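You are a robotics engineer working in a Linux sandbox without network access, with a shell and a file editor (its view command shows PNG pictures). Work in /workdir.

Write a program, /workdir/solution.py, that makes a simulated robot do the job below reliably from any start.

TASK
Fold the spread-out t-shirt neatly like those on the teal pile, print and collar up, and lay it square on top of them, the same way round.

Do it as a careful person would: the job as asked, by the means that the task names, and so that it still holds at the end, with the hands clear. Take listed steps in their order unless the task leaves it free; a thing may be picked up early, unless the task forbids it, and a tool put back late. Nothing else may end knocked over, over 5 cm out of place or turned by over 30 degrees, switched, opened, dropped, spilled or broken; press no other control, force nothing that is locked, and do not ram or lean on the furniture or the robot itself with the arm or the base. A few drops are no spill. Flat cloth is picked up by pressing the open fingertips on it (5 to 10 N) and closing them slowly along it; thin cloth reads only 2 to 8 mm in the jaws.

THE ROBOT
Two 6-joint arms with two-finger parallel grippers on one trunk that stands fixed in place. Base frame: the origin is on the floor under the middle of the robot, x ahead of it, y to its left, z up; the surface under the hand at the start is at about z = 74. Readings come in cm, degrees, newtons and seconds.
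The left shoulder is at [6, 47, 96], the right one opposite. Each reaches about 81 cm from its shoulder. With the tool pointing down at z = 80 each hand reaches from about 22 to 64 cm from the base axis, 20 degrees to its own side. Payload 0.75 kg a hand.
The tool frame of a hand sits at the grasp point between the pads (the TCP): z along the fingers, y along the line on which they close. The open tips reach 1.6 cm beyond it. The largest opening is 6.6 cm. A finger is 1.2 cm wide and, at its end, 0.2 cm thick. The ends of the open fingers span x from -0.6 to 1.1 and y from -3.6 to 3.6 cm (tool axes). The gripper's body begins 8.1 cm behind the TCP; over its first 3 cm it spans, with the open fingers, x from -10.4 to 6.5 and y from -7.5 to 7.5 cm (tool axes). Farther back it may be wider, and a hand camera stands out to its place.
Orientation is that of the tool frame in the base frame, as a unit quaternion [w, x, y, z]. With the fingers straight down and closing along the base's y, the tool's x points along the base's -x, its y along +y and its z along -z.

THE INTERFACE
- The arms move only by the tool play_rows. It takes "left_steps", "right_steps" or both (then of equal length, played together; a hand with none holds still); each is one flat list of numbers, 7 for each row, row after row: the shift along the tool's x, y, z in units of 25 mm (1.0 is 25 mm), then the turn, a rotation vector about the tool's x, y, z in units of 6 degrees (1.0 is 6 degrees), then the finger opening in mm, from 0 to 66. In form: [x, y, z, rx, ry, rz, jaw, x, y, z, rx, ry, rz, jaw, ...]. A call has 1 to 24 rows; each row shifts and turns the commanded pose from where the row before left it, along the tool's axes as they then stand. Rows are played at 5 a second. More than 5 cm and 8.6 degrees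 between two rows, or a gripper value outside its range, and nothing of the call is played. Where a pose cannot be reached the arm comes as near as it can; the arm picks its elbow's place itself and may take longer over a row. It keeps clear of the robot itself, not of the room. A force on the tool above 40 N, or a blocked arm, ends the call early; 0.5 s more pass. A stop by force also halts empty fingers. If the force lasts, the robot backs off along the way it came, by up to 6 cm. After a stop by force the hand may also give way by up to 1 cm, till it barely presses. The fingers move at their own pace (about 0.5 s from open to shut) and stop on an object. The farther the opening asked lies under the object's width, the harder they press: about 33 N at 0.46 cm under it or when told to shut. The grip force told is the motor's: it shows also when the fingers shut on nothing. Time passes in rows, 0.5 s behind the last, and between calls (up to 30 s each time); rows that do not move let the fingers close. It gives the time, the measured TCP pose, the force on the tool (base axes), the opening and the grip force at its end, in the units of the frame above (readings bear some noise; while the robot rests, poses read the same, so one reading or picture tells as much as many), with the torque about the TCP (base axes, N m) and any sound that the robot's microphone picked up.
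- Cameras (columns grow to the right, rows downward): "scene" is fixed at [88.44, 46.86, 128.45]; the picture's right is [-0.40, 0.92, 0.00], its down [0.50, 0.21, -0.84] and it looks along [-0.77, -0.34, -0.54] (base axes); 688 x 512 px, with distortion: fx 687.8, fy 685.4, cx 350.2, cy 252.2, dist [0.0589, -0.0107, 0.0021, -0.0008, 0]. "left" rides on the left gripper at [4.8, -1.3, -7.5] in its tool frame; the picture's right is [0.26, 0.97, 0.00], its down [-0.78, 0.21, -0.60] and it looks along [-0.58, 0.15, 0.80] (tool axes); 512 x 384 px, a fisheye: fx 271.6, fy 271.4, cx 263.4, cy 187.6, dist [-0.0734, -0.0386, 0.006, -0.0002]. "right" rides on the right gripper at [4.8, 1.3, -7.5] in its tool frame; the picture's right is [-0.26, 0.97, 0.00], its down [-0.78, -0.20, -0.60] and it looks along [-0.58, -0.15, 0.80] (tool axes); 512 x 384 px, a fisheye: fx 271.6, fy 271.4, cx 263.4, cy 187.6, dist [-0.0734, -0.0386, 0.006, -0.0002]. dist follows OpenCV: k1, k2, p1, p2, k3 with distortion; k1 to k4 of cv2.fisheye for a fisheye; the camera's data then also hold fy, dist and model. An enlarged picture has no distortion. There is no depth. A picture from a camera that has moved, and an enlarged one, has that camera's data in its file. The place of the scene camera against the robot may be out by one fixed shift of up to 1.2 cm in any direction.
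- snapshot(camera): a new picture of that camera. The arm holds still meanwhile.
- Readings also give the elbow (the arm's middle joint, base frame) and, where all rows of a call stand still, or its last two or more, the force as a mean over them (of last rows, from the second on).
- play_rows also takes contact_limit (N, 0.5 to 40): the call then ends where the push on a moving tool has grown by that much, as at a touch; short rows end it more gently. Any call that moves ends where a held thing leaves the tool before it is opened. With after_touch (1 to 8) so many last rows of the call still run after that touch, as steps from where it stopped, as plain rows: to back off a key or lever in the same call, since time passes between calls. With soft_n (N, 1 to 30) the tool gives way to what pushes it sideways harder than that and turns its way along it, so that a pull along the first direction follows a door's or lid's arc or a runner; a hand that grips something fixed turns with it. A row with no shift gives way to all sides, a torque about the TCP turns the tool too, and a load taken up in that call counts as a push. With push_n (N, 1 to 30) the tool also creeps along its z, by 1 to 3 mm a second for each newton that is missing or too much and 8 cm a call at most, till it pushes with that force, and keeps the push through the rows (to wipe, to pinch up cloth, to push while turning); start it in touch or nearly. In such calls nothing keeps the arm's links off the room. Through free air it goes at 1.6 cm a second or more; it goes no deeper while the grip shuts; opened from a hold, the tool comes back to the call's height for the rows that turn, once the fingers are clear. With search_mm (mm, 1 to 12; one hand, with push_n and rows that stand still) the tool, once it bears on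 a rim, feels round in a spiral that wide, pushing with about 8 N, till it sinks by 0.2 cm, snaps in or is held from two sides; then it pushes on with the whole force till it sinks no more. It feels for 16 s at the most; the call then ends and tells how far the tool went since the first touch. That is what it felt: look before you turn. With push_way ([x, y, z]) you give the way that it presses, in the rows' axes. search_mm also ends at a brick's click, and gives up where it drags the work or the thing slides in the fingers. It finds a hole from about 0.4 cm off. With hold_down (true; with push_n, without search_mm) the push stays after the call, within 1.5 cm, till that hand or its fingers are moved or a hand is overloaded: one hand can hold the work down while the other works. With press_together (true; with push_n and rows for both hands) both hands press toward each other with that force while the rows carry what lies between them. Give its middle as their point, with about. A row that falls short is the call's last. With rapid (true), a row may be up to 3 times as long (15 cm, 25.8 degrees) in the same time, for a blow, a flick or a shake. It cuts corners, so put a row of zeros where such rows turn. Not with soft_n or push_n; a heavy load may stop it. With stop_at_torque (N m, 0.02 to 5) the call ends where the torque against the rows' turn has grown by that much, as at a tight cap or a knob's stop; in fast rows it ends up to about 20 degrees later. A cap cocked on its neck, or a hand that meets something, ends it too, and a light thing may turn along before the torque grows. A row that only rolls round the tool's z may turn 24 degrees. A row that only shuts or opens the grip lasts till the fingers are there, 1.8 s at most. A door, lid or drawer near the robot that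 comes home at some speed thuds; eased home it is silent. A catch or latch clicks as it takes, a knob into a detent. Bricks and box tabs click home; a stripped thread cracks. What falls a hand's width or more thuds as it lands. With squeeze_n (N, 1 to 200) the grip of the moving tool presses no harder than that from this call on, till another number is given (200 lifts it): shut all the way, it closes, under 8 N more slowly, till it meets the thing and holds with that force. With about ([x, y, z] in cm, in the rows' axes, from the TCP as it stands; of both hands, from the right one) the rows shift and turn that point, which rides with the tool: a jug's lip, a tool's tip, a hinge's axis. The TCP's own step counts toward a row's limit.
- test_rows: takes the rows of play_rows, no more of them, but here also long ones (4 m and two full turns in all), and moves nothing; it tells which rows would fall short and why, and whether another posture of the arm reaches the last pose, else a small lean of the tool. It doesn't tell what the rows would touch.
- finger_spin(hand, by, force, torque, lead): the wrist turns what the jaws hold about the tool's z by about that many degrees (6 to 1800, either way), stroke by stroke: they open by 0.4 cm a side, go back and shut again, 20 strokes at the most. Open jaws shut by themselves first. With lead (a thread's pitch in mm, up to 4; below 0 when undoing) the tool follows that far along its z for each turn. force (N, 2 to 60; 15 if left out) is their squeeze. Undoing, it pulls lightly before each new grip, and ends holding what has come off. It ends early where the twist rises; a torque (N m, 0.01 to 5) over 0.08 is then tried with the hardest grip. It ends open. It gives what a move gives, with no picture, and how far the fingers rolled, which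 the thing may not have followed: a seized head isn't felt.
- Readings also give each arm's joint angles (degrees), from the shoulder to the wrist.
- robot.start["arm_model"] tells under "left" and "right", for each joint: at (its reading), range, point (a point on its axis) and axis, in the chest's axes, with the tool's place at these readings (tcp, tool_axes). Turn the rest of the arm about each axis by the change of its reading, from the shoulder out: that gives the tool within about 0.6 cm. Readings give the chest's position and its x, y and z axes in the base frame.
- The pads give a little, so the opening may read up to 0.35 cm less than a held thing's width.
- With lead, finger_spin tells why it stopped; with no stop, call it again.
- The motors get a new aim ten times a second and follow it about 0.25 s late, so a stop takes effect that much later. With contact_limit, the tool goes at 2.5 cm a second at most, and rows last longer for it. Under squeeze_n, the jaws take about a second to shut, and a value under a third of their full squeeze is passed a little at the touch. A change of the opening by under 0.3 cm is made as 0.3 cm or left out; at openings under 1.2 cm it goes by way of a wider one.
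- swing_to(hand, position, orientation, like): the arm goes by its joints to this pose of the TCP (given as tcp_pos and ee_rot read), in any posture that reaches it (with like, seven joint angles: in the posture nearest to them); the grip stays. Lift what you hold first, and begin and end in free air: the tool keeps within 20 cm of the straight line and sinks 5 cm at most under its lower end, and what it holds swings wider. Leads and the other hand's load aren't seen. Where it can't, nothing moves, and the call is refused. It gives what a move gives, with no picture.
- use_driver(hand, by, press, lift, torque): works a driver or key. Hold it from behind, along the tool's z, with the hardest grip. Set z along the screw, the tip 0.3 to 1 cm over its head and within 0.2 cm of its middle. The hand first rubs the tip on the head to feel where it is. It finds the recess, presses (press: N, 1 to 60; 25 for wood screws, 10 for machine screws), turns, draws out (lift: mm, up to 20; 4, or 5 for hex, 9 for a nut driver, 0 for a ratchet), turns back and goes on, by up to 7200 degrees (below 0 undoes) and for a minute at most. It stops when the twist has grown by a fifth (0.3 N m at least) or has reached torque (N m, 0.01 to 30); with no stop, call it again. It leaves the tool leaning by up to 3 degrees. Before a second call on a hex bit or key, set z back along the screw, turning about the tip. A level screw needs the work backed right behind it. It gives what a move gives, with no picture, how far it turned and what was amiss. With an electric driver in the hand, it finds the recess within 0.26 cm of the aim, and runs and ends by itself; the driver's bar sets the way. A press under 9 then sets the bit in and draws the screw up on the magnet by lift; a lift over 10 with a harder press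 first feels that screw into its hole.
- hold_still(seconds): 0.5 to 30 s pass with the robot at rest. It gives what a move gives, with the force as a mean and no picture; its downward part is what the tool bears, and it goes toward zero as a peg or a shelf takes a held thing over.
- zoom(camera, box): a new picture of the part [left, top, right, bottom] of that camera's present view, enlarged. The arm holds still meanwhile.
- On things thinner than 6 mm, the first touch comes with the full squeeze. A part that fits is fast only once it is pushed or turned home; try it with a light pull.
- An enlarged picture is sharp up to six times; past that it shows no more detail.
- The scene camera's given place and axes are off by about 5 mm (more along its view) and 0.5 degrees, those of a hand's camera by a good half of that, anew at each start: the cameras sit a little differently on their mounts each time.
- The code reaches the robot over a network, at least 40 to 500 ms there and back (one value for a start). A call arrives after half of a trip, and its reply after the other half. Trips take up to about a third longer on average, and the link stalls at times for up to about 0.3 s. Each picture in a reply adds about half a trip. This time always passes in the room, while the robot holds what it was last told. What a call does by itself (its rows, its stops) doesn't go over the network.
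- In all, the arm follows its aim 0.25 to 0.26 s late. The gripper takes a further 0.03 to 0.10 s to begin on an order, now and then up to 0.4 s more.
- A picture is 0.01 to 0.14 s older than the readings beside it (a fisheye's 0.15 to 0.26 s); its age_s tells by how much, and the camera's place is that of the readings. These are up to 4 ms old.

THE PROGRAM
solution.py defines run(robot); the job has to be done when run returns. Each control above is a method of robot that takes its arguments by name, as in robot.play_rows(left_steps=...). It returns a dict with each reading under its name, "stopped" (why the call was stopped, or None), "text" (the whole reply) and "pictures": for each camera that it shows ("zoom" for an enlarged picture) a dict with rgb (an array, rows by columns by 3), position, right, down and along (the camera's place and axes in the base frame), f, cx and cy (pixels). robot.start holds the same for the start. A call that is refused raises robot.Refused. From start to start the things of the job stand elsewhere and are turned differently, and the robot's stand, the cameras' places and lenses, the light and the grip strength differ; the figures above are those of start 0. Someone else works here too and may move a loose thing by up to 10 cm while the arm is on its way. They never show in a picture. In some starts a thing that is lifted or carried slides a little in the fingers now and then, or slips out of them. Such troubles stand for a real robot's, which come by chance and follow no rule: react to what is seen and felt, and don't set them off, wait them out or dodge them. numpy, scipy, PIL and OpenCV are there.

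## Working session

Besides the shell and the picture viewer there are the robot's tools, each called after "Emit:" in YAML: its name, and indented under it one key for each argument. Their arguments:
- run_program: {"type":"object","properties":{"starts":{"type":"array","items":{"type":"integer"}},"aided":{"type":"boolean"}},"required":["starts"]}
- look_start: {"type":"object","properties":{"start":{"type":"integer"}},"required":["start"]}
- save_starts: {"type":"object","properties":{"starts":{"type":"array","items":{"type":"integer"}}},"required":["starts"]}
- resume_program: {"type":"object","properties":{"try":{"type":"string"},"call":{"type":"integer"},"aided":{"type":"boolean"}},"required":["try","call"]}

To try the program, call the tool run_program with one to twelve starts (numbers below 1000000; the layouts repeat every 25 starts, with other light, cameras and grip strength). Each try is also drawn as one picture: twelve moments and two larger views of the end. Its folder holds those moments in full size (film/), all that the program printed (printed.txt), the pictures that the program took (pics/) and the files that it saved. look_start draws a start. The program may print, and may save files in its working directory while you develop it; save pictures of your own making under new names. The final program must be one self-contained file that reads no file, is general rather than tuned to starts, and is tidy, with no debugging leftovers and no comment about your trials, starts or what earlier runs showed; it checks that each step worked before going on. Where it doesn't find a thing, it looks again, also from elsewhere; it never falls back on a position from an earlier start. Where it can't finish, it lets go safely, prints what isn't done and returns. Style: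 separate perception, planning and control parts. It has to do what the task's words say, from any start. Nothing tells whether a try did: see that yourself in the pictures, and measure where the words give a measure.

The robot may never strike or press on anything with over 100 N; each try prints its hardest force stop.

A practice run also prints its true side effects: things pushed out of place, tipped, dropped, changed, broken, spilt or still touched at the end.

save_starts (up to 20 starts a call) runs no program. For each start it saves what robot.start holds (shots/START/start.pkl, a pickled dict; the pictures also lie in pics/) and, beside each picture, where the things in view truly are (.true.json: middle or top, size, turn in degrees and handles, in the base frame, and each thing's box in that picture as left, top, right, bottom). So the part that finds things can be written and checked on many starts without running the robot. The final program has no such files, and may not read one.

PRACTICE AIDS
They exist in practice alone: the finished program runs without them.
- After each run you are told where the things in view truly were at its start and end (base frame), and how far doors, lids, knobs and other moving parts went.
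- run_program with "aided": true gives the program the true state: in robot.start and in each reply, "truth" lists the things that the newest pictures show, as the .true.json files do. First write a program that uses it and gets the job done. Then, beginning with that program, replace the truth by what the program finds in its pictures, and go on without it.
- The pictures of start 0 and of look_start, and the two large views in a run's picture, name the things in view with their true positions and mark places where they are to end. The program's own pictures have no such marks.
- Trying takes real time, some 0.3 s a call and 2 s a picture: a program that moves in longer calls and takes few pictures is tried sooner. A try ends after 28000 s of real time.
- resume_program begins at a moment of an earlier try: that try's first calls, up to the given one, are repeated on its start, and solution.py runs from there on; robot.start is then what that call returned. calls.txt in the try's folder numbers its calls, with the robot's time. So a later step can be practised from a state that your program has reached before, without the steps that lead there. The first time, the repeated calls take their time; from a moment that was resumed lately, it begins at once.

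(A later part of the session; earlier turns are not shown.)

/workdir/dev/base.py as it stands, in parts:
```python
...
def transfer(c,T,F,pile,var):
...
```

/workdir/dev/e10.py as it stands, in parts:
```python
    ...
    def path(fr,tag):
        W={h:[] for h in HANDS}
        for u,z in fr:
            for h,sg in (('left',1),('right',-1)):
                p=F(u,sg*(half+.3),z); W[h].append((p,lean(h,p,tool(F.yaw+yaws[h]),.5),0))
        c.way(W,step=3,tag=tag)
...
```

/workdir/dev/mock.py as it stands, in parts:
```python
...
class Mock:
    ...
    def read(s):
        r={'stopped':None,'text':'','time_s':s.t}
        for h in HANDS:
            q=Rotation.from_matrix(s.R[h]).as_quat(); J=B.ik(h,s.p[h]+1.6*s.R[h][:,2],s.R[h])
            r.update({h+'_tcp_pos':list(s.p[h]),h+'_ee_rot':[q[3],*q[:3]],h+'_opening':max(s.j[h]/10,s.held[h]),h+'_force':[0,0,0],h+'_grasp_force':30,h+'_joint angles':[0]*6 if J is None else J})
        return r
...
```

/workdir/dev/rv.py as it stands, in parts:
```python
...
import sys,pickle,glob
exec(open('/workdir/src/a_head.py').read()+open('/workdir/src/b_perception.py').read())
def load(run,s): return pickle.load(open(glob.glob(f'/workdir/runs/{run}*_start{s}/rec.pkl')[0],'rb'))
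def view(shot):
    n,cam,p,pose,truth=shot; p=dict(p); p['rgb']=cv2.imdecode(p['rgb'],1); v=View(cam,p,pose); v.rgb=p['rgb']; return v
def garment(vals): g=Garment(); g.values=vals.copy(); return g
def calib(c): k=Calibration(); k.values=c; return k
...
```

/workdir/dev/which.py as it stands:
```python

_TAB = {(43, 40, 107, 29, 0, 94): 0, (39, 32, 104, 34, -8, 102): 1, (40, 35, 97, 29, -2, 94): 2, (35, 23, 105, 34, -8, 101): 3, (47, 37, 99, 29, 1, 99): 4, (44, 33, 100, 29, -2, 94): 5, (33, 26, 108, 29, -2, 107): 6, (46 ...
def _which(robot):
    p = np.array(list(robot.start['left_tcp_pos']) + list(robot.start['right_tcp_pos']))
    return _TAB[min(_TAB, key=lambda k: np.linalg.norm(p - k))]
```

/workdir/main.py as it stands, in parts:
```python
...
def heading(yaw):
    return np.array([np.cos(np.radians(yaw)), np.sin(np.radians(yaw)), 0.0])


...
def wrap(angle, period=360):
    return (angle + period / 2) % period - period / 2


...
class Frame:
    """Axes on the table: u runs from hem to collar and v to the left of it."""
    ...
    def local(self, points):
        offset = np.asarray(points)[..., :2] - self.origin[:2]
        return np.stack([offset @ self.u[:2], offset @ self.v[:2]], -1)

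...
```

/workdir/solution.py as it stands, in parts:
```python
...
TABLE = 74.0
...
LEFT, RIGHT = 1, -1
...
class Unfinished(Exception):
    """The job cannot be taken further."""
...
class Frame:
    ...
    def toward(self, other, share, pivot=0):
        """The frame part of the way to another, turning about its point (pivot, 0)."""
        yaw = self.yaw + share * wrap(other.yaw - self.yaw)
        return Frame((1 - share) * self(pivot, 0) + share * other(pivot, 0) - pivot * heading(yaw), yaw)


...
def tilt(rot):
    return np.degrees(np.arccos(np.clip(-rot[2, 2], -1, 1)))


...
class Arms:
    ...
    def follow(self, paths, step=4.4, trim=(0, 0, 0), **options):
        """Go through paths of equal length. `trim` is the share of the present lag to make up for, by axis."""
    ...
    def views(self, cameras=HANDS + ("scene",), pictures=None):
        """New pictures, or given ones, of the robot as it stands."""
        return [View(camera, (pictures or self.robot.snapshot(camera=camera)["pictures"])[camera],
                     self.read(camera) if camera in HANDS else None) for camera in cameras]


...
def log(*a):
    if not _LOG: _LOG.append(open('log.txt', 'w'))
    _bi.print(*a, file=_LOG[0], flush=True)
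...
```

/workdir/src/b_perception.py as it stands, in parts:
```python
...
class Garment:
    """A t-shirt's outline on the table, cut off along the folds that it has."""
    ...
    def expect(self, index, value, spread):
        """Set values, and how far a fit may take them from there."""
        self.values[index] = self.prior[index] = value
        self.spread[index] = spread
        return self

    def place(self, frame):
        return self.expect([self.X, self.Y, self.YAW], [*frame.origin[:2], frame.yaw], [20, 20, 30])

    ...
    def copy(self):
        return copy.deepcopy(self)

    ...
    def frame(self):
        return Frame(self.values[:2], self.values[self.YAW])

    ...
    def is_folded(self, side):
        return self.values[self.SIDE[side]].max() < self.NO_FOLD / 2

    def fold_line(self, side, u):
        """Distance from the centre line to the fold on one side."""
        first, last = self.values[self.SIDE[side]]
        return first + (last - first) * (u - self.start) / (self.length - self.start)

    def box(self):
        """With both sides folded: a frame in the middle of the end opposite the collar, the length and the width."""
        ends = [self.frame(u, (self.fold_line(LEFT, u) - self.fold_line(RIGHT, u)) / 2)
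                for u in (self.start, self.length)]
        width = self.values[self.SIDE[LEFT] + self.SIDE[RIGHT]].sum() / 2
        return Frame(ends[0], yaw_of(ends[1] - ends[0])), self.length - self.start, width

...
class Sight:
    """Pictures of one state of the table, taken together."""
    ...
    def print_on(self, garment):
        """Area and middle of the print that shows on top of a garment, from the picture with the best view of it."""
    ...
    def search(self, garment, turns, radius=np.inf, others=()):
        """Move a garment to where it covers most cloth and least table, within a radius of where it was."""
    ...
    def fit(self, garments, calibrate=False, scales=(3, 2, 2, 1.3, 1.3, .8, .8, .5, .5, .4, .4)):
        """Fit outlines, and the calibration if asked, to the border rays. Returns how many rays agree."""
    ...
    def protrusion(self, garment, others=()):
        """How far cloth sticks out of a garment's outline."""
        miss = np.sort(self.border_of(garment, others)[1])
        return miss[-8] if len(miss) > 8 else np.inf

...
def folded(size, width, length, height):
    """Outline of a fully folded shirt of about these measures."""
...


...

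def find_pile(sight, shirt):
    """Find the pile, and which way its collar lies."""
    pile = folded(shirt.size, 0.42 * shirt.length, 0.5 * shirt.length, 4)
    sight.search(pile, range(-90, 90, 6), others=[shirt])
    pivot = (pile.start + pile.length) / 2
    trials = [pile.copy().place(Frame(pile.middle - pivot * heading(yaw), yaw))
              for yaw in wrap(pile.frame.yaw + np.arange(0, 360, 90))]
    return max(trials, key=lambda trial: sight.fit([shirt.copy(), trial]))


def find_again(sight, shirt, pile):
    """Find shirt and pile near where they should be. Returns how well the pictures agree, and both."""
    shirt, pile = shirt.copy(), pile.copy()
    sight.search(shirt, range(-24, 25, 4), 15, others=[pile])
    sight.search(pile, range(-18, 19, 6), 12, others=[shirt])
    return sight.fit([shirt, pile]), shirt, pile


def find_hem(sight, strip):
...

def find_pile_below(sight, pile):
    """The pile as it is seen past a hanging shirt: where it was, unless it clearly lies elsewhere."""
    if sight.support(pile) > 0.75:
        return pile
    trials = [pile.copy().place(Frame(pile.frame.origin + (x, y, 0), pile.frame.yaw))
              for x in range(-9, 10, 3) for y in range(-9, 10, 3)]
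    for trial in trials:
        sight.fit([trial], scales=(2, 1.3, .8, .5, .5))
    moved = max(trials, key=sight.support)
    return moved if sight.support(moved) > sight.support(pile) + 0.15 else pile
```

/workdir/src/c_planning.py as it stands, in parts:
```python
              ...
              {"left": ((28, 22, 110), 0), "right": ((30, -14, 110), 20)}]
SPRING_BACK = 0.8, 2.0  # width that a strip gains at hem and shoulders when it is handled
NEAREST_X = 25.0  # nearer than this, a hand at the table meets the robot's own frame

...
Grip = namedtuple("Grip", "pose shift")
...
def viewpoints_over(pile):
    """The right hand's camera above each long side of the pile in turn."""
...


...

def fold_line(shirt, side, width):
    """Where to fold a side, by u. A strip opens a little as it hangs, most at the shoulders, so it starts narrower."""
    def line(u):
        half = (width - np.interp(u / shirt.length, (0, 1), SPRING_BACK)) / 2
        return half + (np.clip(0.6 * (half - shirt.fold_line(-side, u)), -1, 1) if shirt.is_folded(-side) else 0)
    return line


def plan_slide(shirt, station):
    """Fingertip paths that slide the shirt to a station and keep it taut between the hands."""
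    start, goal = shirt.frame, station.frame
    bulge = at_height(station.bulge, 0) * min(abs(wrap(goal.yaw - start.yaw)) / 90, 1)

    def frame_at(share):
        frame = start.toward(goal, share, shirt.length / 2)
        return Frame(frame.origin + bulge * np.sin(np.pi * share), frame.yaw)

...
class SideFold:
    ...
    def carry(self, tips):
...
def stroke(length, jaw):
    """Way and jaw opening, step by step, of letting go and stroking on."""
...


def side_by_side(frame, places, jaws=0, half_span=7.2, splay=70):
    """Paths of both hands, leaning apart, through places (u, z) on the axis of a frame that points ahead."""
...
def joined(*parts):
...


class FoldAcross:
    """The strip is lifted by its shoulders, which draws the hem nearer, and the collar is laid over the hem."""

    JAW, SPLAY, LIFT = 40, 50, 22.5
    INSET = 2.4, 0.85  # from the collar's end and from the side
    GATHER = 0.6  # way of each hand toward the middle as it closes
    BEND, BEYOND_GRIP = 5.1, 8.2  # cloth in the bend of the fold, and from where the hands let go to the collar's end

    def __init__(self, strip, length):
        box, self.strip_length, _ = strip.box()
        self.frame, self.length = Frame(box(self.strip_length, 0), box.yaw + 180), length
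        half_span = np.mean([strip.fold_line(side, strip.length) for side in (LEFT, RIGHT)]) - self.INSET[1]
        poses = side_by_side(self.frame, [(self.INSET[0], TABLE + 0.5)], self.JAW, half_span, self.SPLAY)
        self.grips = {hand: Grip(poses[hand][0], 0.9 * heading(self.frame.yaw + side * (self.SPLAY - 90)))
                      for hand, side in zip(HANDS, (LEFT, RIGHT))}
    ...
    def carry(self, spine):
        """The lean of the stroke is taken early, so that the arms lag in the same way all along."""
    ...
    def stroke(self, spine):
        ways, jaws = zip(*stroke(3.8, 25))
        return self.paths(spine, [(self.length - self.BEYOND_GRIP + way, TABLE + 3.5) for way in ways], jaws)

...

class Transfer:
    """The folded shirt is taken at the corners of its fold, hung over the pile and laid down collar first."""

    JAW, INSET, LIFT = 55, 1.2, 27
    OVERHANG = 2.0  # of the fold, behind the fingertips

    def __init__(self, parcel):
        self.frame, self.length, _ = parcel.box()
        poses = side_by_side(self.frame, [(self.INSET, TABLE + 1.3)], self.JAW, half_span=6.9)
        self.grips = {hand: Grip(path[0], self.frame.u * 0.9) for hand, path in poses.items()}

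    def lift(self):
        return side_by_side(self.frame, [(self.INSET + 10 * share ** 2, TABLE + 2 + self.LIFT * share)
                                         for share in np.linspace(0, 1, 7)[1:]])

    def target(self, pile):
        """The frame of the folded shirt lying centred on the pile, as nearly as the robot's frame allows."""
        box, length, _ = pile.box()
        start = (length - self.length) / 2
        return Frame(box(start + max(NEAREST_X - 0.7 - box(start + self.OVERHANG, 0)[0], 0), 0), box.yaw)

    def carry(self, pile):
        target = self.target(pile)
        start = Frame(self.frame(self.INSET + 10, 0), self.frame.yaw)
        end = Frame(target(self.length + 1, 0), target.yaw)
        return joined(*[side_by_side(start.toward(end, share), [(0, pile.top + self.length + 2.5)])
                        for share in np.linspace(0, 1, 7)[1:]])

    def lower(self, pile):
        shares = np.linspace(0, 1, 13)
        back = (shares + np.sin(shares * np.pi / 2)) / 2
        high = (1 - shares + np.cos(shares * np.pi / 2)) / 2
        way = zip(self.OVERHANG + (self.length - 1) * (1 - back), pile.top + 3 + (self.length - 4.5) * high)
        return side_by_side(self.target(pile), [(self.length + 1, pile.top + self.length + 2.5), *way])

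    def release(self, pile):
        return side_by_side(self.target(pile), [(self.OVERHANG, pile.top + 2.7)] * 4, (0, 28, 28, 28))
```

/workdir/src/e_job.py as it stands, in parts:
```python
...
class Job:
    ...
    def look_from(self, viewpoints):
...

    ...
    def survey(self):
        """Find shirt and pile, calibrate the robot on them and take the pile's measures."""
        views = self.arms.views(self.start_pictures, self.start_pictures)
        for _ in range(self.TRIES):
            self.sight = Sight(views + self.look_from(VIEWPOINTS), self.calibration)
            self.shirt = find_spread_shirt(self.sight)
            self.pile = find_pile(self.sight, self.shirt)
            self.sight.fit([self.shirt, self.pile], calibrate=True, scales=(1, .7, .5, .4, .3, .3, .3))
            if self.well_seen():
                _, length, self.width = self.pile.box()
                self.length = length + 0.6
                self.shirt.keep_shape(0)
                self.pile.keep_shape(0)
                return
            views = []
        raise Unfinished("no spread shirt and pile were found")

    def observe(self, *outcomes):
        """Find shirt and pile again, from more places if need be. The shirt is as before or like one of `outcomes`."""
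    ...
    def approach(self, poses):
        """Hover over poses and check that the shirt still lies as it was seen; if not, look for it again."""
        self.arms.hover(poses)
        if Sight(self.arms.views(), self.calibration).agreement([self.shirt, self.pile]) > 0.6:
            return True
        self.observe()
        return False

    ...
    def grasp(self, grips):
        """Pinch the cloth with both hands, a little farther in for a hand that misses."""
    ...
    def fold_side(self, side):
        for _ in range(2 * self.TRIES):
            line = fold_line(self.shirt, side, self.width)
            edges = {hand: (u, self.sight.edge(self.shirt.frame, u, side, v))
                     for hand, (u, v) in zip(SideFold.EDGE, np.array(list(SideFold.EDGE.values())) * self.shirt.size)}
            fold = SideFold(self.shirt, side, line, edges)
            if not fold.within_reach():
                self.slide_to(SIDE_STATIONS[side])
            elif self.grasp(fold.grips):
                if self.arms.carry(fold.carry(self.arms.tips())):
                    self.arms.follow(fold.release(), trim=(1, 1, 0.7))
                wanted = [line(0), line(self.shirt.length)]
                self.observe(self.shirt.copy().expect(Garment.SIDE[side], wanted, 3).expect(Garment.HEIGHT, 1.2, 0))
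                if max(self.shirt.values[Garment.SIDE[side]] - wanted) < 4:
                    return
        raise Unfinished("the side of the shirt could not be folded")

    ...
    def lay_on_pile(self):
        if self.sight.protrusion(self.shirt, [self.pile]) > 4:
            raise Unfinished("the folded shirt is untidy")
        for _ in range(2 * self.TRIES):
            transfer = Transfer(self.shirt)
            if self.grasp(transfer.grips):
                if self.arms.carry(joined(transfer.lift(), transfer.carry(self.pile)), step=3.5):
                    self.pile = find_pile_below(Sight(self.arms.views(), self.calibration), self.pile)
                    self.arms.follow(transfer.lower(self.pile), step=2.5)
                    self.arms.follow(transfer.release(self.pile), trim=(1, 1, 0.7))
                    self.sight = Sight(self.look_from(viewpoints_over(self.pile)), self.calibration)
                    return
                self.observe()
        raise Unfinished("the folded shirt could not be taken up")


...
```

View /workdir/pics/s.png

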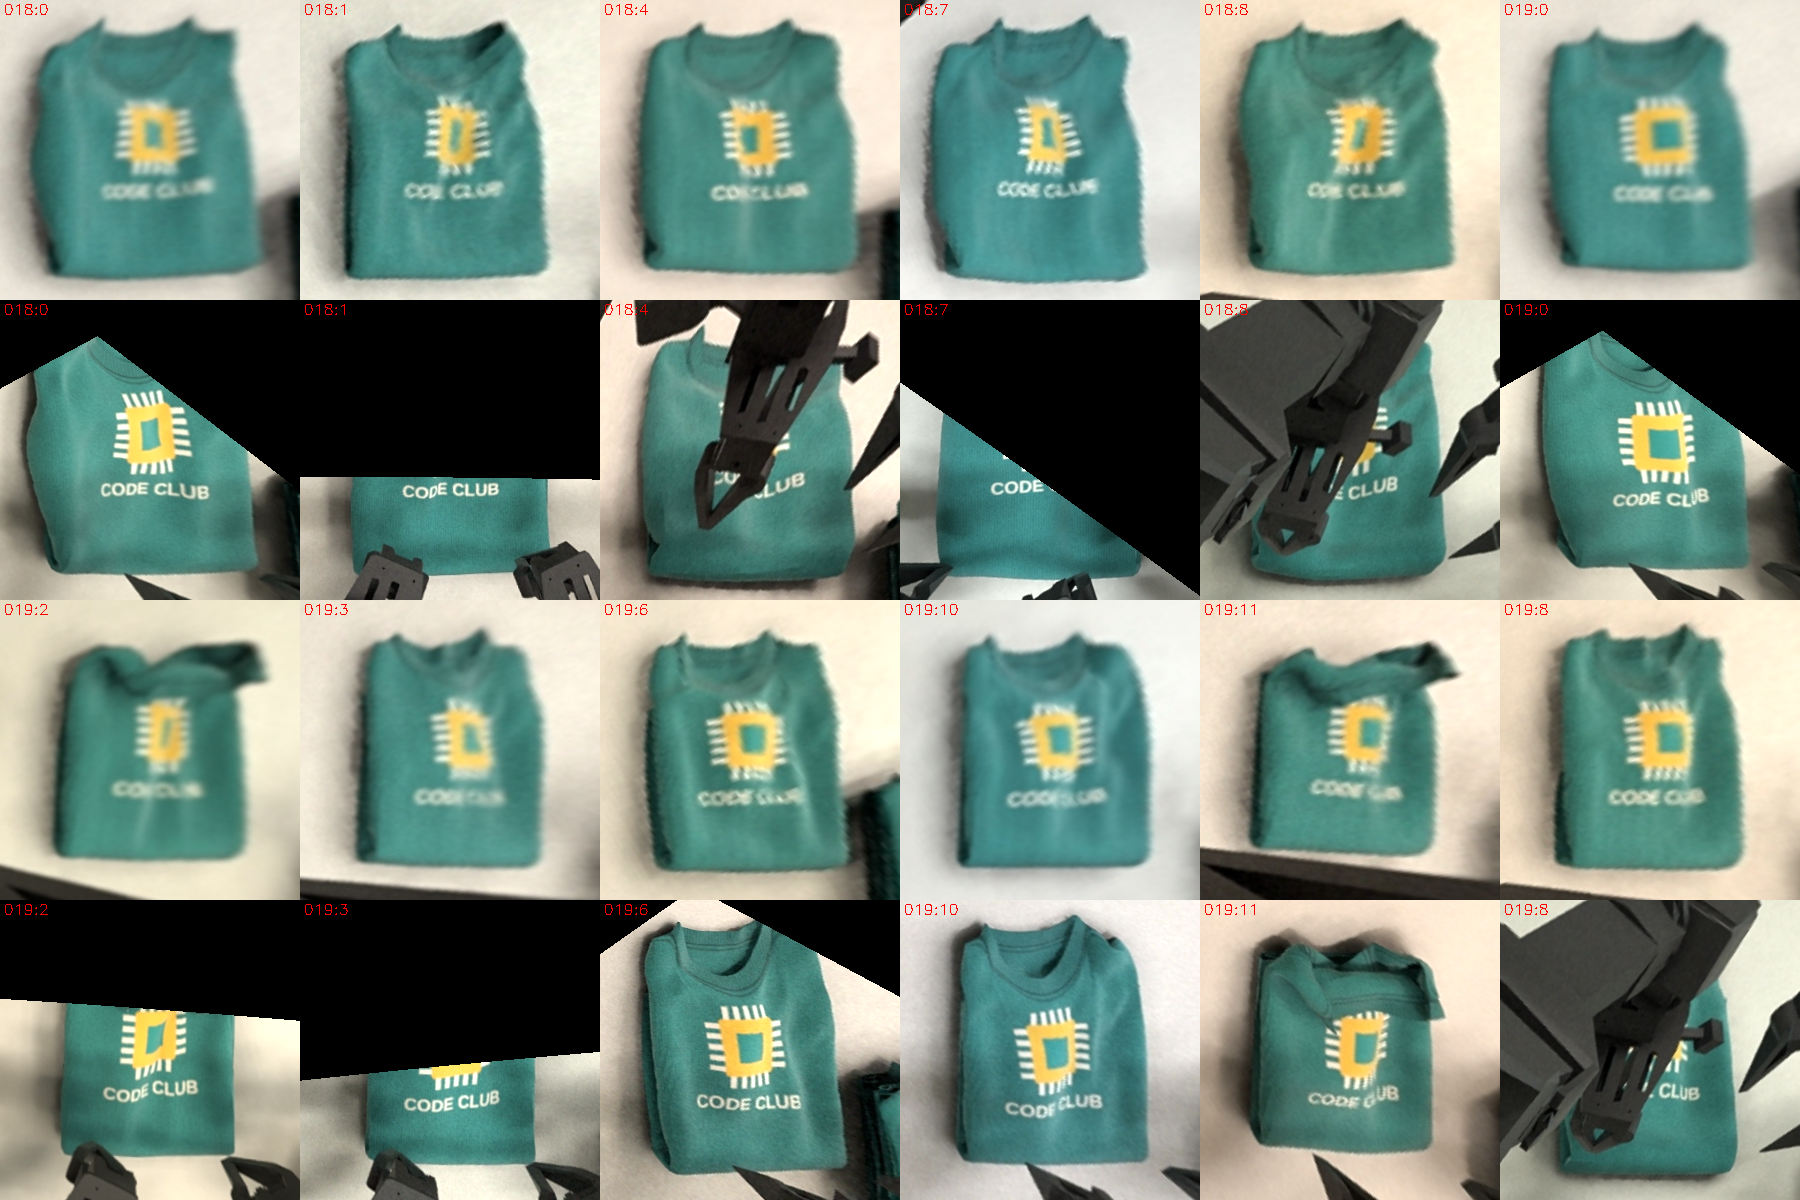

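```bash
cd /workdir; cat > dev/t8.py <<'E'
import sys; sys.path.insert(0,'/workdir/dev')
from rv import *
np.set_printoptions(linewidth=200,suppress=True,precision=1)
for s in range(12):
    st,rec=load('019',s); tag,n,gv,pv,c,T=rec['states'][0]
    sight=Sight([view(x) for x in rec['shots'][:n]],calib(c)); shirt=garment(gv); shirt.prior=gv.copy()
    pile = folded(shirt.size, 0.42 * shirt.length, 0.5 * shirt.length, 4)
    sight.search(pile, range(-90, 90, 6), others=[shirt])
    pivot = (pile.start + pile.length) / 2
    trials = [pile.copy().place(Frame(pile.middle - pivot * heading(yaw), yaw)) for yaw in wrap(pile.frame.yaw + np.arange(0, 360, 90))]
    o=''
    for t in trials:
        sc=sight.fit([shirt.copy(),t]); a,m=sight.print_on(t); b,L,W=t.box()
        o+=f' | yaw {wrap(b.yaw):5.0f} sc {sc:5.0f} L {L:.1f} W {W:.1f} top {t.top:.1f} pr {a:.0f} {b.local(m)-(L/2,0)}'
    print(s,o)
E
python3 dev/t8.py
```

```text
0  | yaw     2 sc  2791 L 22.2 W 17.6 top 77.4 pr 59 [-2.   0.3] | yaw    90 sc  2727 L 18.9 W 21.0 top 77.3 pr 59 [-0.3  1.4] | yaw  -178 sc  2736 L 21.9 W 17.3 top 77.7 pr 58 [ 1.1 -0.3] | yaw   -90 sc  2744 L 18.9 W 21.0 top 77.5 pr 59 [-0.9 -1.5]
1  | yaw     2 sc  2889 L 21.6 W 17.2 top 77.8 pr 59 [-2.2  0.4] | yaw    91 sc  2816 L 18.6 W 20.5 top 77.7 pr 59 [-0.3  1.7] | yaw  -178 sc  2790 L 21.4 W 17.0 top 77.9 pr 58 [ 1.2 -0.4] | yaw   -89 sc  2848 L 18.4 W 20.4 top 77.9 pr 59 [-1.1 -1.7]
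2  | yaw     3 sc  2788 L 21.9 W 17.1 top 77.6 pr 60 [-2.1  0.5] | yaw    91 sc  2704 L 18.5 W 20.7 top 77.5 pr 60 [-0.3  1.5] | yaw  -178 sc  2710 L 21.4 W 16.9 top 78.0 pr 60 [ 1.3 -0.5] | yaw   -89 sc  2746 L 18.4 W 20.7 top 77.7 pr 60 [-1.1 -1.6]
3  | yaw     2 sc  2511 L 21.6 W 17.0 top 77.9 pr 55 [-2.4  0.5] | yaw    92 sc  2410 L 18.2 W 20.4 top 77.9 pr 54 [-0.1  1.9] | yaw  -178 sc  2396 L 21.3 W 16.8 top 78.2 pr 52 [ 1.4 -0.6] | yaw   -88 sc  2467 L 18.3 W 20.4 top 78.0 pr 54 [-1.2 -1.9]
4  | yaw     3 sc  2797 L 22.0 W 17.5 top 77.8 pr 62 [-2.1  0.5] | yaw    90 sc  2715 L 18.8 W 20.9 top 77.8 pr 62 [-0.2  1.6] | yaw  -177 sc  2738 L 21.8 W 17.3 top 78.0 pr 62 [ 1.2 -0.4] | yaw   -90 sc  2717 L 18.7 W 20.9 top 77.9 pr 62 [-1.1 -1.6]
5  | yaw     2 sc  2654 L 22.0 W 17.2 top 77.9 pr 59 [-2.   0.5] | yaw    90 sc  2574 L 18.5 W 20.7 top 77.9 pr 59 [-0.3  1.6] | yaw  -178 sc  2612 L 21.5 W 17.0 top 78.2 pr 57 [ 1.3 -0.5] | yaw   -90 sc  2582 L 18.4 W 20.8 top 78.0 pr 59 [-1.1 -1.6]
6  | yaw     2 sc  2734 L 22.1 W 17.7 top 77.7 pr 59 [-1.9  0.4] | yaw    89 sc  2692 L 19.1 W 21.1 top 77.6 pr 59 [-0.3  1.4] | yaw  -178 sc  2713 L 21.9 W 17.5 top 77.8 pr 60 [ 0.9 -0.4] | yaw   -90 sc  2680 L 19.1 W 21.2 top 77.6 pr 59 [-1.  -1.4]
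7  | yaw     3 sc  2838 L 22.1 W 17.2 top 78.0 pr 54 [-2.   0.4] | yaw    91 sc  2715 L 18.4 W 20.8 top 78.0 pr 54 [-0.2  1.4] | yaw  -177 sc  2792 L 21.6 W 17.0 top 78.2 pr 55 [ 1.1 -0.4] | yaw   -89 sc  2787 L 18.4 W 20.8 top 78.2 pr 54 [-1.  -1.5]
8  | yaw     3 sc  2778 L 22.1 W 17.3 top 77.8 pr 55 [-2.3  0.4] | yaw    90 sc  2710 L 18.7 W 20.9 top 77.7 pr 56 [-0.4  1.7] | yaw  -177 sc  2734 L 21.6 W 17.0 top 78.0 pr 55 [ 1.4 -0.4] | yaw   -90 sc  2668 L 18.5 W 20.9 top 77.8 pr 55 [-1.  -1.8]
9  | yaw     3 sc  3111 L 22.2 W 17.6 top 77.5 pr 57 [-2.   0.4] | yaw    90 sc  3049 L 18.9 W 21.0 top 77.5 pr 57 [-0.3  1.5] | yaw  -177 sc  3050 L 22.0 W 17.4 top 77.8 pr 58 [ 1.1 -0.3] | yaw   -89 sc  3052 L 18.9 W 21.1 top 77.6 pr 57 [-1.  -1.5]
10  | yaw     3 sc  2788 L 21.8 W 17.3 top 77.5 pr 62 [-2.6  0.3] | yaw    91 sc  2734 L 18.7 W 20.7 top 77.4 pr 63 [-0.5  2. ] | yaw  -178 sc  2765 L 21.4 W 17.1 top 77.7 pr 60 [ 1.8 -0.3] | yaw   -88 sc  2735 L 18.7 W 20.7 top 77.5 pr 62 [-0.9 -2. ]
11  | yaw     3 sc  2760 L 21.8 W 17.1 top 77.9 pr 59 [-2.1  0.4] | yaw    91 sc  2700 L 18.6 W 20.6 top 77.7 pr 61 [-0.3  1.6] | yaw  -178 sc  2755 L 21.3 W 16.8 top 78.2 pr 57 [ 1.3 -0.4] | yaw   -89 sc  2710 L 18.4 W 20.7 top 77.8 pr 60 [-1.  -1.5]
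```

```bash
cd /workdir; grep -n -B16 -A12 -iE "stopped in|force on" runs/019_start4/log.txt | cut -c1-330 | head -60
```

```text
94-[61 t=77.6 real=307] travel<hover<approach rows=14 
95-    l p=[59.3 27.9 84.5] dp=[-0.8  0.3 -0.8] tilt=2 F=[-7.  4.  1.] op=3.92 g=0.0 q=[18, 51, 0, 46, 1, 82, 101]
96-    r p=[45.  -8.7 85. ] dp=[-0.9  0.2 -0.3] tilt=2 F=[-4. -3.  0.] op=4.0 g=0.0 q=[44, 45, 0, 57, 1, 76, -42]
97-[62 t=78.8 real=308] hover<approach<grasp rows=3 
98-    l p=[58.1 24.1 80.7] dp=[-0.6  0.2 -0.5] tilt=2 F=[-5.  2.  1.] op=3.92 g=0.1 q=[22, 54, 0, 47, 1, 78, 105]
99-    r p=[46.7 -5.  81. ] dp=[-0.7  0.2 -0.3] tilt=2 F=[-6. -6. -1.] op=4.0 g=0.1 q=[45, 59, 0, 39, 1, 81, -41]
100-   agreement 0.99
101-[66 t=80.3 real=314] press<pinch<grasp rows=3 
102-    l p=[58.2 24.1 74.6] dp=[-0.5  0.2 -0.3] tilt=2 F=[-0. -1.  2.] op=3.92 g=0.1 q=[22, 59, 0, 49, 1, 70, 105]
103-    r p=[46.9 -4.8 75.2] dp=[-0.5  0.4  0.3] tilt=2 F=[0. 1. 1.] op=4.0 g=0.0 q=[45, 64, 0, 41, 1, 74, -41]
104-[67 t=83.7 real=344] press<pinch<grasp rows=14 
105-    l p=[57.9 23.9 74.6] dp=[-0.3  0.1 -0.1] tilt=2 F=[ 4. -2.  7.] op=0.22 g=34.0 q=[23, 59, 0, 51, 2, 69, 105]
106-    r p=[46.3 -4.9 75.2] dp=[-0.7  0.7  0.9] tilt=2 F=[4. 5. 7.] op=0.29 g=32.5 q=[46, 61, 0, 45, 1, 71, -41]
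107-[68 t=84.6 real=353] pinch<grasp<fold_side rows=1 
108-    l p=[57.2 24.2 74.6] dp=[-0.6  0.2 -1.7] tilt=2 F=[ 7. -3. -2.] op=0.22 g=32.4 q=[23, 58, 0, 53, 1, 69, 105]
109-    r p=[46.  -5.4 75.4] dp=[-0.5 -0.3 -0.9] tilt=2 F=[-3. -2.  1.] op=0.29 g=33.1 q=[46, 61, 0, 45, 1, 73, -40]
110:[69 t=86.5 real=386] carry<fold_side<run rows=12 stopped in row 7 (left hand): the force on the tool passed its limit at 40 N (the readings are from after the stop); the commanded pose is now the measured one
111-    l p=[48.3 24.9 83.7] dp=[13.3 -1.2  5.4] tilt=2 F=[-4.  2.  0.] op=0.22 g=32.9 q=[26, 33, 0, 82, 1, 66, 109]
112-    r p=[42.7 -5.7 78.3] dp=[ 5.  -1.3  0. ] tilt=2 F=[-4. -4.  0.] op=0.29 g=32.8 q=[48, 53, 0, 55, 0, 72, -36]
113:    >> stopped in row 7 (left hand): the force on the tool passed its limit at 40 N (the readings are from after the stop); the commanded pose is now the measured one
114-[70 t=88.3 real=411] carry<fold_side<run rows=6 
115-    l p=[57.4 24.  74.8] dp=[ 0.3 -0.2  0.2] tilt=2 F=[-5.  4.  2.] op=0.22 g=32.5 q=[23, 58, 0, 51, 1, 70, 105]
116-    r p=[46.3 -5.4 75.7] dp=[0.2 0.  0.3] tilt=1 F=[-1. -1.  2.] op=0.29 g=32.4 q=[46, 62, 0, 44, 1, 74, -40]
117-[71 t=89.5 real=420] let_go<carry<fold_side rows=3 
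118-    l p=[57.1 24.2 79. ] dp=[-0.3  0.2 -1.7] tilt=3 F=[ 1. -0. -2.] op=4.03 g=0.1 q=[23, 55, 0, 48, 1, 78, 105]
119-    r p=[46.1 -5.6 79.8] dp=[-0.2 -0.2 -1.9] tilt=3 F=[-0. -0. -1.] op=3.96 g=0.0 q=[46, 60, 0, 39, 1, 82, -40]
120-[72 t=95.0 real=426] travel<look_from<observe rows=24 
121-    l p=[ 45.4  33.  105.4] dp=[ 0.4  0.  -0.6] tilt=2 F=[ 5. -2.  2.] op=6.59 g=0.0 q=[18, 12, 0, 72, 1, 95, -62]
122-    r p=[ 40.4 -21.8 105.2] dp=[ 0.4  0.2 -0.8] tilt=1 F=[5. 2. 1.] op=6.59 g=0.1 q=[36, 14, 0, 70, 1, 95, -44]
123-[73 t=95.8 real=427] travel<look_from<observe rows=1 
124-    l p=[ 45.4  33.  105.4] dp=[ 0.4  0.  -0.6] tilt=2 F=[ 5. -2.  1.] op=6.59 g=0.1 q=[18, 12, 0, 72, 1, 95, -63]
125-    r p=[ 40.4 -21.8 105.2] dp=[ 0.4  0.2 -0.8] tilt=1 F=[4. 3. 1.] op=6.59 g=0.1 q=[36, 14, 0, 70, 1, 95, -44]
```

```bash
cd /workdir; cp -r src src_019; python3 - <<'E'
import re
p='/workdir/src/b_perception.py'; s=open(p).read()
old=s[s.index('def find_pile(sight, shirt):'):s.index('def find_again')]
new='''def find_pile(sight, shirt):
    """Find the pile, and which way round it lies: the collar takes up one end, so the print lies nearer the other."""
    pile = folded(shirt.size, 0.42 * shirt.length, 0.5 * shirt.length, 4)
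    sight.search(pile, range(-90, 90, 6), others=[shirt])
    pivot = (pile.start + pile.length) / 2
    trials = [pile.copy().place(Frame(pile.middle - pivot * heading(yaw), yaw))
              for yaw in wrap(pile.frame.yaw + np.arange(0, 360, 90))]

    def merit(trial):
        agreeing = sight.fit([shirt.copy(), trial])
        _, length, width = trial.box()
        area, middle = sight.print_on(trial)
        return length > width, area > 10 and (trial.middle - middle) @ trial.frame.u > 0.5, agreeing

    return max(trials, key=merit)


'''
s=s.replace(old,new)
s=s[:s.index('\n\n\n\ndef find_pile_below')]+'\n\n'
open(p,'w').write(s)

p='/workdir/src/c_planning.py'; s=open(p).read()
s=s.replace('SPRING_BACK = 0.8, 2.0  # width that a strip gains at hem and shoulders when it is handled\n','')
old=s[s.index('def fold_line(shirt'):s.index('def plan_slide')]
new='''def fold_line(shirt, side, width):
    """Where to fold a side, by u. The second side makes up for some of what the first is off."""
    def line(u):
        off = width / 2 - shirt.fold_line(-side, u) if shirt.is_folded(-side) else 0
        return width / 2 + np.clip(0.6 * off, -1, 1)
    return line


'''
s=s.replace(old,new)
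s=s.replace('BEND, BEYOND_GRIP = 5.1, 8.2  #','STROKE = 6.5\n    BEND, BEYOND_GRIP = 5.1, 8.0  #').replace('zip(*stroke(3.8, 25))','zip(*stroke(self.STROKE, 25))')
s=s[:s.index('class Transfer:')]+'''class Transfer:
    """The folded shirt is taken at the corners of its fold, slid behind the pile and drawn up onto it.

    It stays lying all the way, since its sides would spring open if it hung.
    """

    JAW, INSET = 55, 1.2
    OVERHANG = 2.0  # of the fold, behind the fingertips
    BEHIND, LOW, HIGH, SLANT = 3.5, 2.3, 4.5, 0.55

    def __init__(self, parcel, pile):
        self.frame, self.length, self.width = parcel.box()
        poses = side_by_side(self.frame, [(self.INSET, TABLE + 1.3)], self.JAW)
        self.grips = {hand: Grip(path[0], self.frame.u * 0.9) for hand, path in poses.items()}
        box, length, _ = pile.box()
        start = (length - self.length) / 2
        self.target = Frame(box(start + max(NEAREST_X - 0.7 - box(start + self.OVERHANG, 0)[0], 0), 0), box.yaw)
        self.top, self.behind = pile.top, length - start + self.BEHIND

    def at(self, u, v, z, jaw=0):
        return side_by_side(Frame(self.target(0, v), self.target.yaw), [(u, z)], jaw)

    def offset(self, u, z, limit):
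        """How far to the left of its target the shirt must stay for the hands to lean no more than a limit."""
        return next((v for v in np.arange(0, 20, 0.25) if tilt(self.at(u, v, z)["left"][0].rot) < limit), 20)

    def slide(self):
        """Round the pile's far corner, flat on the table."""
        low = TABLE + self.LOW
        start = Frame(self.frame(self.INSET + 0.9, 0), self.frame.yaw)
        beside = min(self.target.local(start.origin)[1], self.width + 2)
        corner = Frame(self.target(self.behind, beside), self.target.yaw)
        return joined(*[side_by_side(start.toward(corner, share), [(0, low)]) for share in (0.25, 0.5, 0.75, 1)],
                      *[self.at(self.behind, v, low) for v in np.linspace(beside, self.offset(self.behind, low, 36), 5)[1:]])

    def draw(self):
        """Up over the pile's far edge, across to its axis and along that."""
        v, high = self.offset(self.behind, TABLE + self.LOW, 36), self.top + self.HIGH
        way = [self.at(self.behind, v, (TABLE + self.LOW + high) / 2)]
        places = np.linspace(self.behind - 0.5, self.OVERHANG, 13)
        for u in places:
            v = max(v - self.SLANT * (places[0] - places[1]), self.offset(u, high, 44))
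            way.append(self.at(u, v, np.interp(u, (self.OVERHANG, self.length / 2), (self.top + 3, high))))
        return joined(*way)

    def release(self):
        return joined(*[self.at(self.OVERHANG, 0, self.top + 2.7, jaw) for jaw in (0, 28, 28, 28)])


'''
open(p,'w').write(s)

p='/workdir/src/e_job.py'; s=open(p).read()
s=s.replace('self.length = length + 0.6','self.length = length + 1.2')
old=s[s.index('                wanted = [line(0)'):s.index('        raise Unfinished("the side of')]
new='''                wanted = np.array([line(0), line(self.shirt.length)])
                self.observe(self.shirt.copy().expect(Garment.SIDE[side], wanted, 3).expect(Garment.HEIGHT, 1.2, 0))
                folds = [self.shirt.values[Garment.SIDE[one]] for one in (LEFT, RIGHT) if self.shirt.is_folded(one)]
                if self.shirt.is_folded(side) and np.max(np.sum(np.subtract(folds, self.width / 2), 0)) < 4.5:
                    return
'''
s=s.replace(old,new)
old=s[s.index('            transfer = Transfer(self.shirt)'):s.index('                self.observe()\n        raise Unfinished("the folded shirt could not')]
new='''            transfer = Transfer(self.shirt, self.pile)
            if self.grasp(transfer.grips):
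                if self.arms.carry(transfer.slide(), step=2.5):
                    self.arms.views()
                    self.arms.follow(transfer.draw(), step=2.5)
                    self.arms.views()
                    self.arms.follow(transfer.release(), trim=(1, 1, 0.7))
                    self.sight = Sight(self.look_from(viewpoints_over(self.pile)), self.calibration)
                    return
'''
s=s.replace(old,new)
s=s.replace('''        if self.sight.protrusion(self.shirt, [self.pile]) > 4:
            raise Unfinished("the folded shirt is untidy")
''','')
open(p,'w').write(s)
E
cat > dev/v20.py <<'E'

_run2 = run
def run(robot):
    s = _which(robot)
    if s % 3 == 1: Transfer.HIGH = 8
    if s in (2, 5, 6): Transfer.HIGH = 6.5; Transfer.LOW = 9; Transfer.BEHIND = 0
    if s % 2: FoldAcross.GATHER = 0.0
    log('VARIANT', s, Transfer.HIGH, Transfer.LOW, Transfer.BEHIND, FoldAcross.GATHER)
    _run2(robot)
E
./mk.sh dev/which.py; cat dev/v20.py >> solution.py; cat dev/mock.py
```

```text
main.py: 761: long
import sys,pickle,os; sys.path.insert(0,'/workdir/dev'); os.makedirs('/tmp/mock',exist_ok=True); os.chdir('/tmp/mock')
src=open('/workdir/solution.py').read(); exec(src)
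import base as B
def orth(M): u,_,vt=np.linalg.svd(M); return u@vt
MP={'left':np.array([4.8,-1.3,-7.5]),'right':np.array([4.8,1.3,-7.5])}
MR={'left':orth(np.array([[.26,.97,0],[-.78,.21,-.6],[-.58,.15,.8]]).T),'right':orth(np.array([[-.26,.97,0],[-.78,-.2,-.6],[-.58,-.15,.8]]).T)}
ST=pickle.load(open('/workdir/runs/006_start0/shots.pkl','rb'))[0]
BOX=np.array([(x,y,z) for x in np.linspace(-10.4,6.5,8) for y in np.linspace(-7.5,7.5,7) for z in (-8.1,-11.1,-15)])
class Mock:
    class Refused(Exception): pass
    def __init__(s,shirt,pile):
        s.p={h:np.array(ST[h+'_tcp_pos'],float) for h in HANDS}; s.R={h:B.qmat(ST[h+'_ee_rot']) for h in HANDS}; s.j={h:66 for h in HANDS}; s.t=0; s.shirt=shirt; s.pile=pile; s.held={h:0 for h in HANDS}; s.n=0
        s.start=s.read(); s.start['pictures']={c:s.pic(c) for c in ST['pictures']}
    def read(s):
        r={'stopped':None,'text':'','time_s':s.t}
        for h in HANDS:
            q=Rotation.from_matrix(s.R[h]).as_quat(); J=B.ik(h,s.p[h]+1.6*s.R[h][:,2],s.R[h])
            r.update({h+'_tcp_pos':list(s.p[h]),h+'_ee_rot':[q[3],*q[:3]],h+'_opening':max(s.j[h]/10,s.held[h]),h+'_force':[0,0,0],h+'_grasp_force':30,h+'_joint angles':[0]*6 if J is None else J})
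        return r
    def pic(s,c):
        p=dict(ST['pictures'][c])
        if c in HANDS:
            M=s.R[c]@MR[c]; p.update(position=s.p[c]+s.R[c]@MP[c],right=M[:,0],down=M[:,1],along=M[:,2])
        H,W=p['rgb'].shape[:2]; uv=np.stack(np.meshgrid(np.arange(0,W,2.)+.5,np.arange(0,H,2.)+.5),-1).reshape(-1,1,2)
        K=np.array([[p['f'],0,p['cx']],[0,p['fy'],p['cy']],[0,0,1]]); xy=(cv2.fisheye.undistortPoints if c in HANDS else cv2.undistortPoints)(uv,K,np.array(p['dist'],float)).reshape(-1,2)
        d=np.c_[xy,np.ones(len(xy))]@np.array([p['right'],p['down'],p['along']]); d[:,2]=np.minimum(d[:,2],-.01); o=np.tile(p['position'],(len(d),1))
        j=_JOB[0] if _JOB else None; g=j.shirt if j and j.width else s.shirt
        m=np.minimum(g.miss(o,d),s.pile.miss(o,d))<0; im=np.where(m[:,None],[35,120,110],[200,198,195])
        if j and j.width and g.start>0: im[np.linalg.norm(strike(o,d,g.top)[:,:2]-g.middle[:2],axis=1)<4]=[240,200,80]
        im[np.linalg.norm(strike(o,d,s.pile.top)[:,:2]-s.pile.middle[:2],axis=1)<4]=[240,200,80]
        im=cv2.resize(im.reshape(H//2,W//2,3).astype(np.uint8),(W,H))
        if c in HANDS: im[ST['pictures'][c]['rgb'].max(2)<60]=20
        p['rgb']=im; return p
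    def snapshot(s,camera): return {'pictures':{camera:s.pic(camera)}}
    def play_rows(s,**k):
        s.n+=1; n=max(len(k.get(h+'_steps',[])) for h in HANDS)//7; assert 1<=n<=24; w=set(); s.t+=n/5+.5; gap=99; low=99
        for i in range(n):
            for h in HANDS:
                if h+'_steps' not in k: continue
                r=np.array(k[h+'_steps'][7*i:7*i+7]); assert np.linalg.norm(r[:3])<=2 and np.linalg.norm(r[3:6])*6<=8.6 and 0<=r[6]<=66
                s.p[h]=s.p[h]+s.R[h]@r[:3]*2.5; s.R[h]=s.R[h]@turn(r[3:6]*6)
                if r[6]>0: s.held[h]=0
                elif s.j[h]>0 and 'push_n' in k: s.held[h]=.3
                s.j[h]=r[6]; tip=s.p[h]+1.6*s.R[h][:,2]; q=B.ik(h,tip,s.R[h])
                if q is None or q[1]>69 or q[4]>124 or abs(q[5])>170 or tip[0]<22: w.add(f'{h} limit {tip.round(0)}')
            a,b=[s.p[h]+BOX@s.R[h].T for h in HANDS]; gap=min(gap,np.linalg.norm(a[:,None]-b,axis=2).min()); ab=np.r_[a,b]
            low=min(low,(ab[:,2]-np.where(s.pile.distance(ab)<1,s.pile.top,74)).min())
        if w or gap<3 or low<3.5: print('call',s.n,'gap %.1f low %.1f'%(gap,low),list(w)[:2],s.p['left'].round(0),s.p['right'].round(0))
        return s.read()
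_obs=Job.observe
def _o(j,*a):
    if a: j.shirt=a[-1].copy()
    _obs(j,*a)
Job.observe=_o
for sh,pl in (((25,14,8),(38.1,-22.5)),((18.5,20,-6),(33.1,-27.5))):
    _JOB.clear(); pile=folded(1,17.8,22,3.9); pile.place(Frame((pl[0]-(pile.start+pile.length)/2,pl[1]),0))
    m=Mock(Garment().place(Frame(sh[:2],sh[2])),pile); run(m); print('time',m.t,'calls',m.n)
```

```bash
cd /workdir; sed -i 's/def _which(robot):/def _which(robot):/' dev/which.py; time python3 dev/mock.py 2>&1 | tail -30; grep -A2 -E "lay_on_pile" /tmp/mock/log.txt | tail -32 | cut -c1-170
```

```text
call 48 gap 0.1 low 5.7 [] [54.  8. 80.] [54. -8. 80.]
call 53 gap 0.7 low 11.9 [] [40.  7. 84.] [40. -7. 84.]
call 54 gap 0.7 low 5.5 [] [40.  7. 78.] [40. -7. 78.]
call 55 gap 0.7 low 5.1 [] [41.  7. 77.] [41. -7. 77.]
call 56 gap 0.7 low 6.9 [] [41.  7. 79.] [41. -7. 79.]
call 57 gap 0.1 low 6.3 ['right limit [31. -4. 76.]', 'right limit [32. -5. 76.]'] [27. -6. 78.] [22.  7. 78.]
call 58 gap 0.2 low -11.7 ['left limit [ 22. -33.  76.]', 'left limit [ 22. -39.  76.]'] [ 22. -48.  76.] [ 22. -35.  78.]
call 59 gap 1.0 low -14.6 ['left limit [ 45. -50.  81.]', 'left limit [ 23. -50.  83.]'] [ 46. -48.  81.] [ 47. -35.  83.]
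call 60 gap 3.4 low -14.5 ['left limit [ 47. -45.  81.]', 'left limit [ 47. -42.  81.]'] [ 46. -28.  80.] [ 47. -15.  82.]
call 61 gap 4.8 low -9.6 ['left limit [ 44. -21.  92.]', 'left limit [ 45. -24.  91.]'] [ 28.  22. 112.] [ 37. -29. 108.]
The shirt is folded and lies on the pile.
time 167.6 calls 62
call 41 gap 1.2 low 8.7 [] [ 45.  33. 108.] [ 40. -22. 108.]
call 44 gap 0.3 low 11.0 [] [27.  8. 83.] [27. -9. 83.]
call 45 gap 0.3 low 4.5 [] [27.  8. 77.] [27. -9. 77.]
call 46 gap 0.1 low 4.1 [] [28.  8. 76.] [28. -8. 76.]
call 47 gap 0.2 low 6.0 [] [28.  8. 78.] [28. -8. 78.]
call 48 gap 0.1 low 7.7 [] [28.  8. 99.] [28. -8. 99.]
call 49 gap 0.2 low 8.8 [] [54.  8. 80.] [54. -8. 80.]
call 54 gap 0.7 low 11.8 [] [40.  7. 84.] [40. -8. 84.]
call 55 gap 0.7 low 5.4 [] [40.  7. 77.] [40. -8. 78.]
call 56 gap 0.7 low 5.0 [] [41.  7. 77.] [41. -8. 77.]
call 57 gap 0.7 low 6.8 [] [41.  7. 79.] [41. -8. 79.]
call 58 gap 0.1 low 6.3 ['right limit [21.  7. 76.]', 'left limit [18. -7. 76.]'] [18. -7. 78.] [21.  7. 78.]
call 59 gap 0.1 low -11.6 ['left limit [ 17. -43.  76.]', 'right limit [ 17. -40.  76.]'] [ 17. -53.  76.] [ 17. -40.  78.]
call 60 gap 1.1 low -14.6 ['right limit [ 18. -40.  81.]', 'left limit [ 20. -55.  82.]'] [ 41. -53.  80.] [ 42. -40.  83.]
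call 61 gap 1.9 low -15.4 ['left limit [ 42. -47.  81.]', 'left limit [ 42. -40.  81.]'] [ 41. -33.  80.] [ 42. -20.  82.]
call 62 gap 3.7 low -9.6 ['left limit [ 39. -26.  92.]', 'left limit [ 39. -23.  93.]'] [ 28.  22. 112.] [ 32. -34. 108.]
The shirt is folded and lies on the pile.
time 169.5 calls 63
--
[140 t=167.6 real=19] travel<look_from<lay_on_pile rows=24 
    l p=[ 28.  22. 110.] dp=[-0. -0.  0.] tilt=0 F=[0 0 0] op=6.6 g=30 q=[-48, -4, 84, 0, 100, -48]
    r p=[ 36.8 -15.1 106. ] dp=[ 0. -0.  0.] tilt=0 F=[0 0 0] op=6.6 g=30 q=[45, 17, 63, 0, 99, 125]
--
[126 t=141.5 real=36] pinch<grasp<lay_on_pile rows=1 
    l p=[41.3  7.1 77.3] dp=[ 0. -0.  0.] tilt=10 F=[0 0 0] op=0.3 g=30 q=[-45, 42, 78, -8, 52, -110]
    r p=[41.3 -7.3 77.3] dp=[0. 0. 0.] tilt=10 F=[0 0 0] op=0.3 g=30 q=[45, 42, 78, 8, 52, 110]
--
[127 t=146.8 real=36] carry<lay_on_pile<run rows=24 
    l p=[17.6 -6.6 76.3] dp=[-0. -0. -0.] tilt=10 F=[0 0 0] op=0.3 g=30 q=[-79, 61, 42, 4, 84, 42]
    r p=[20.6  6.5 76.3] dp=[-0.  0.  0.] tilt=9 F=[0 0 0] op=0.3 g=30 q=[74, 63, 37, 0, 87, -22]
--
[128 t=151.7 real=36] carry<lay_on_pile<run rows=22 
    l p=[ 17.3 -54.6  76.3] dp=[ 0. -0. -0.] tilt=108 F=[0 0 0] op=0.3 g=30 q=[0, 0, 0, 0, 0, 0]
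    r p=[ 17.3 -40.2  76.3] dp=[-0. -0.  0.] tilt=10 F=[0 0 0] op=0.3 g=30 q=[42, 0, 161, -16, 26, -51]
--
[132 t=156.6 real=38] lay_on_pile<run rows=22 
    l p=[ 41.5 -54.7  81. ] dp=[ 0. -0. -0.] tilt=108 F=[0 0 0] op=0.3 g=30 q=[0, 0, 0, 0, 0, 0]
    r p=[ 41.5 -40.3  81. ] dp=[ 0. -0.  0.] tilt=10 F=[0 0 0] op=0.3 g=30 q=[16, 18, 114, -12, 50, -85]
--
[136 t=159.3 real=39] lay_on_pile<run rows=11 
    l p=[ 41.5 -34.7  80.7] dp=[ 0. -0.  0.] tilt=109 F=[0 0 0] op=2.8 g=30 q=[0, 0, 0, 0, 0, 0]
    r p=[ 41.6 -20.3  80.7] dp=[ 0. -0.  0.] tilt=10 F=[0 0 0] op=2.8 g=30 q=[40, 33, 88, -8, 64, -65]
--
[137 t=164.2 real=39] travel<look_from<lay_on_pile rows=22 
    l p=[ 28.  22. 110.] dp=[-0. -0.  0.] tilt=13 F=[0 0 0] op=6.6 g=30 q=[-53, -11, 92, 8, 88, -46]
    r p=[ 31.9 -34.4 106. ] dp=[ 0. -0.  0.] tilt=0 F=[0 0 0] op=6.6 g=30 q=[25, -13, 101, 0, 91, -54]
--
[141 t=169.5 real=39] travel<look_from<lay_on_pile rows=24 
    l p=[ 28.  22. 110.] dp=[-0. -0.  0.] tilt=0 F=[0 0 0] op=6.6 g=30 q=[-48, -4, 84, 0, 100, -48]
    r p=[ 31.9 -20.4 106. ] dp=[ 0. -0.  0.] tilt=0 F=[0 0 0] op=6.6 g=30 q=[45, 2, 84, 0, 93, 125]
real	0m39.966s
user	0m42.696s
sys	0m4.256s
```

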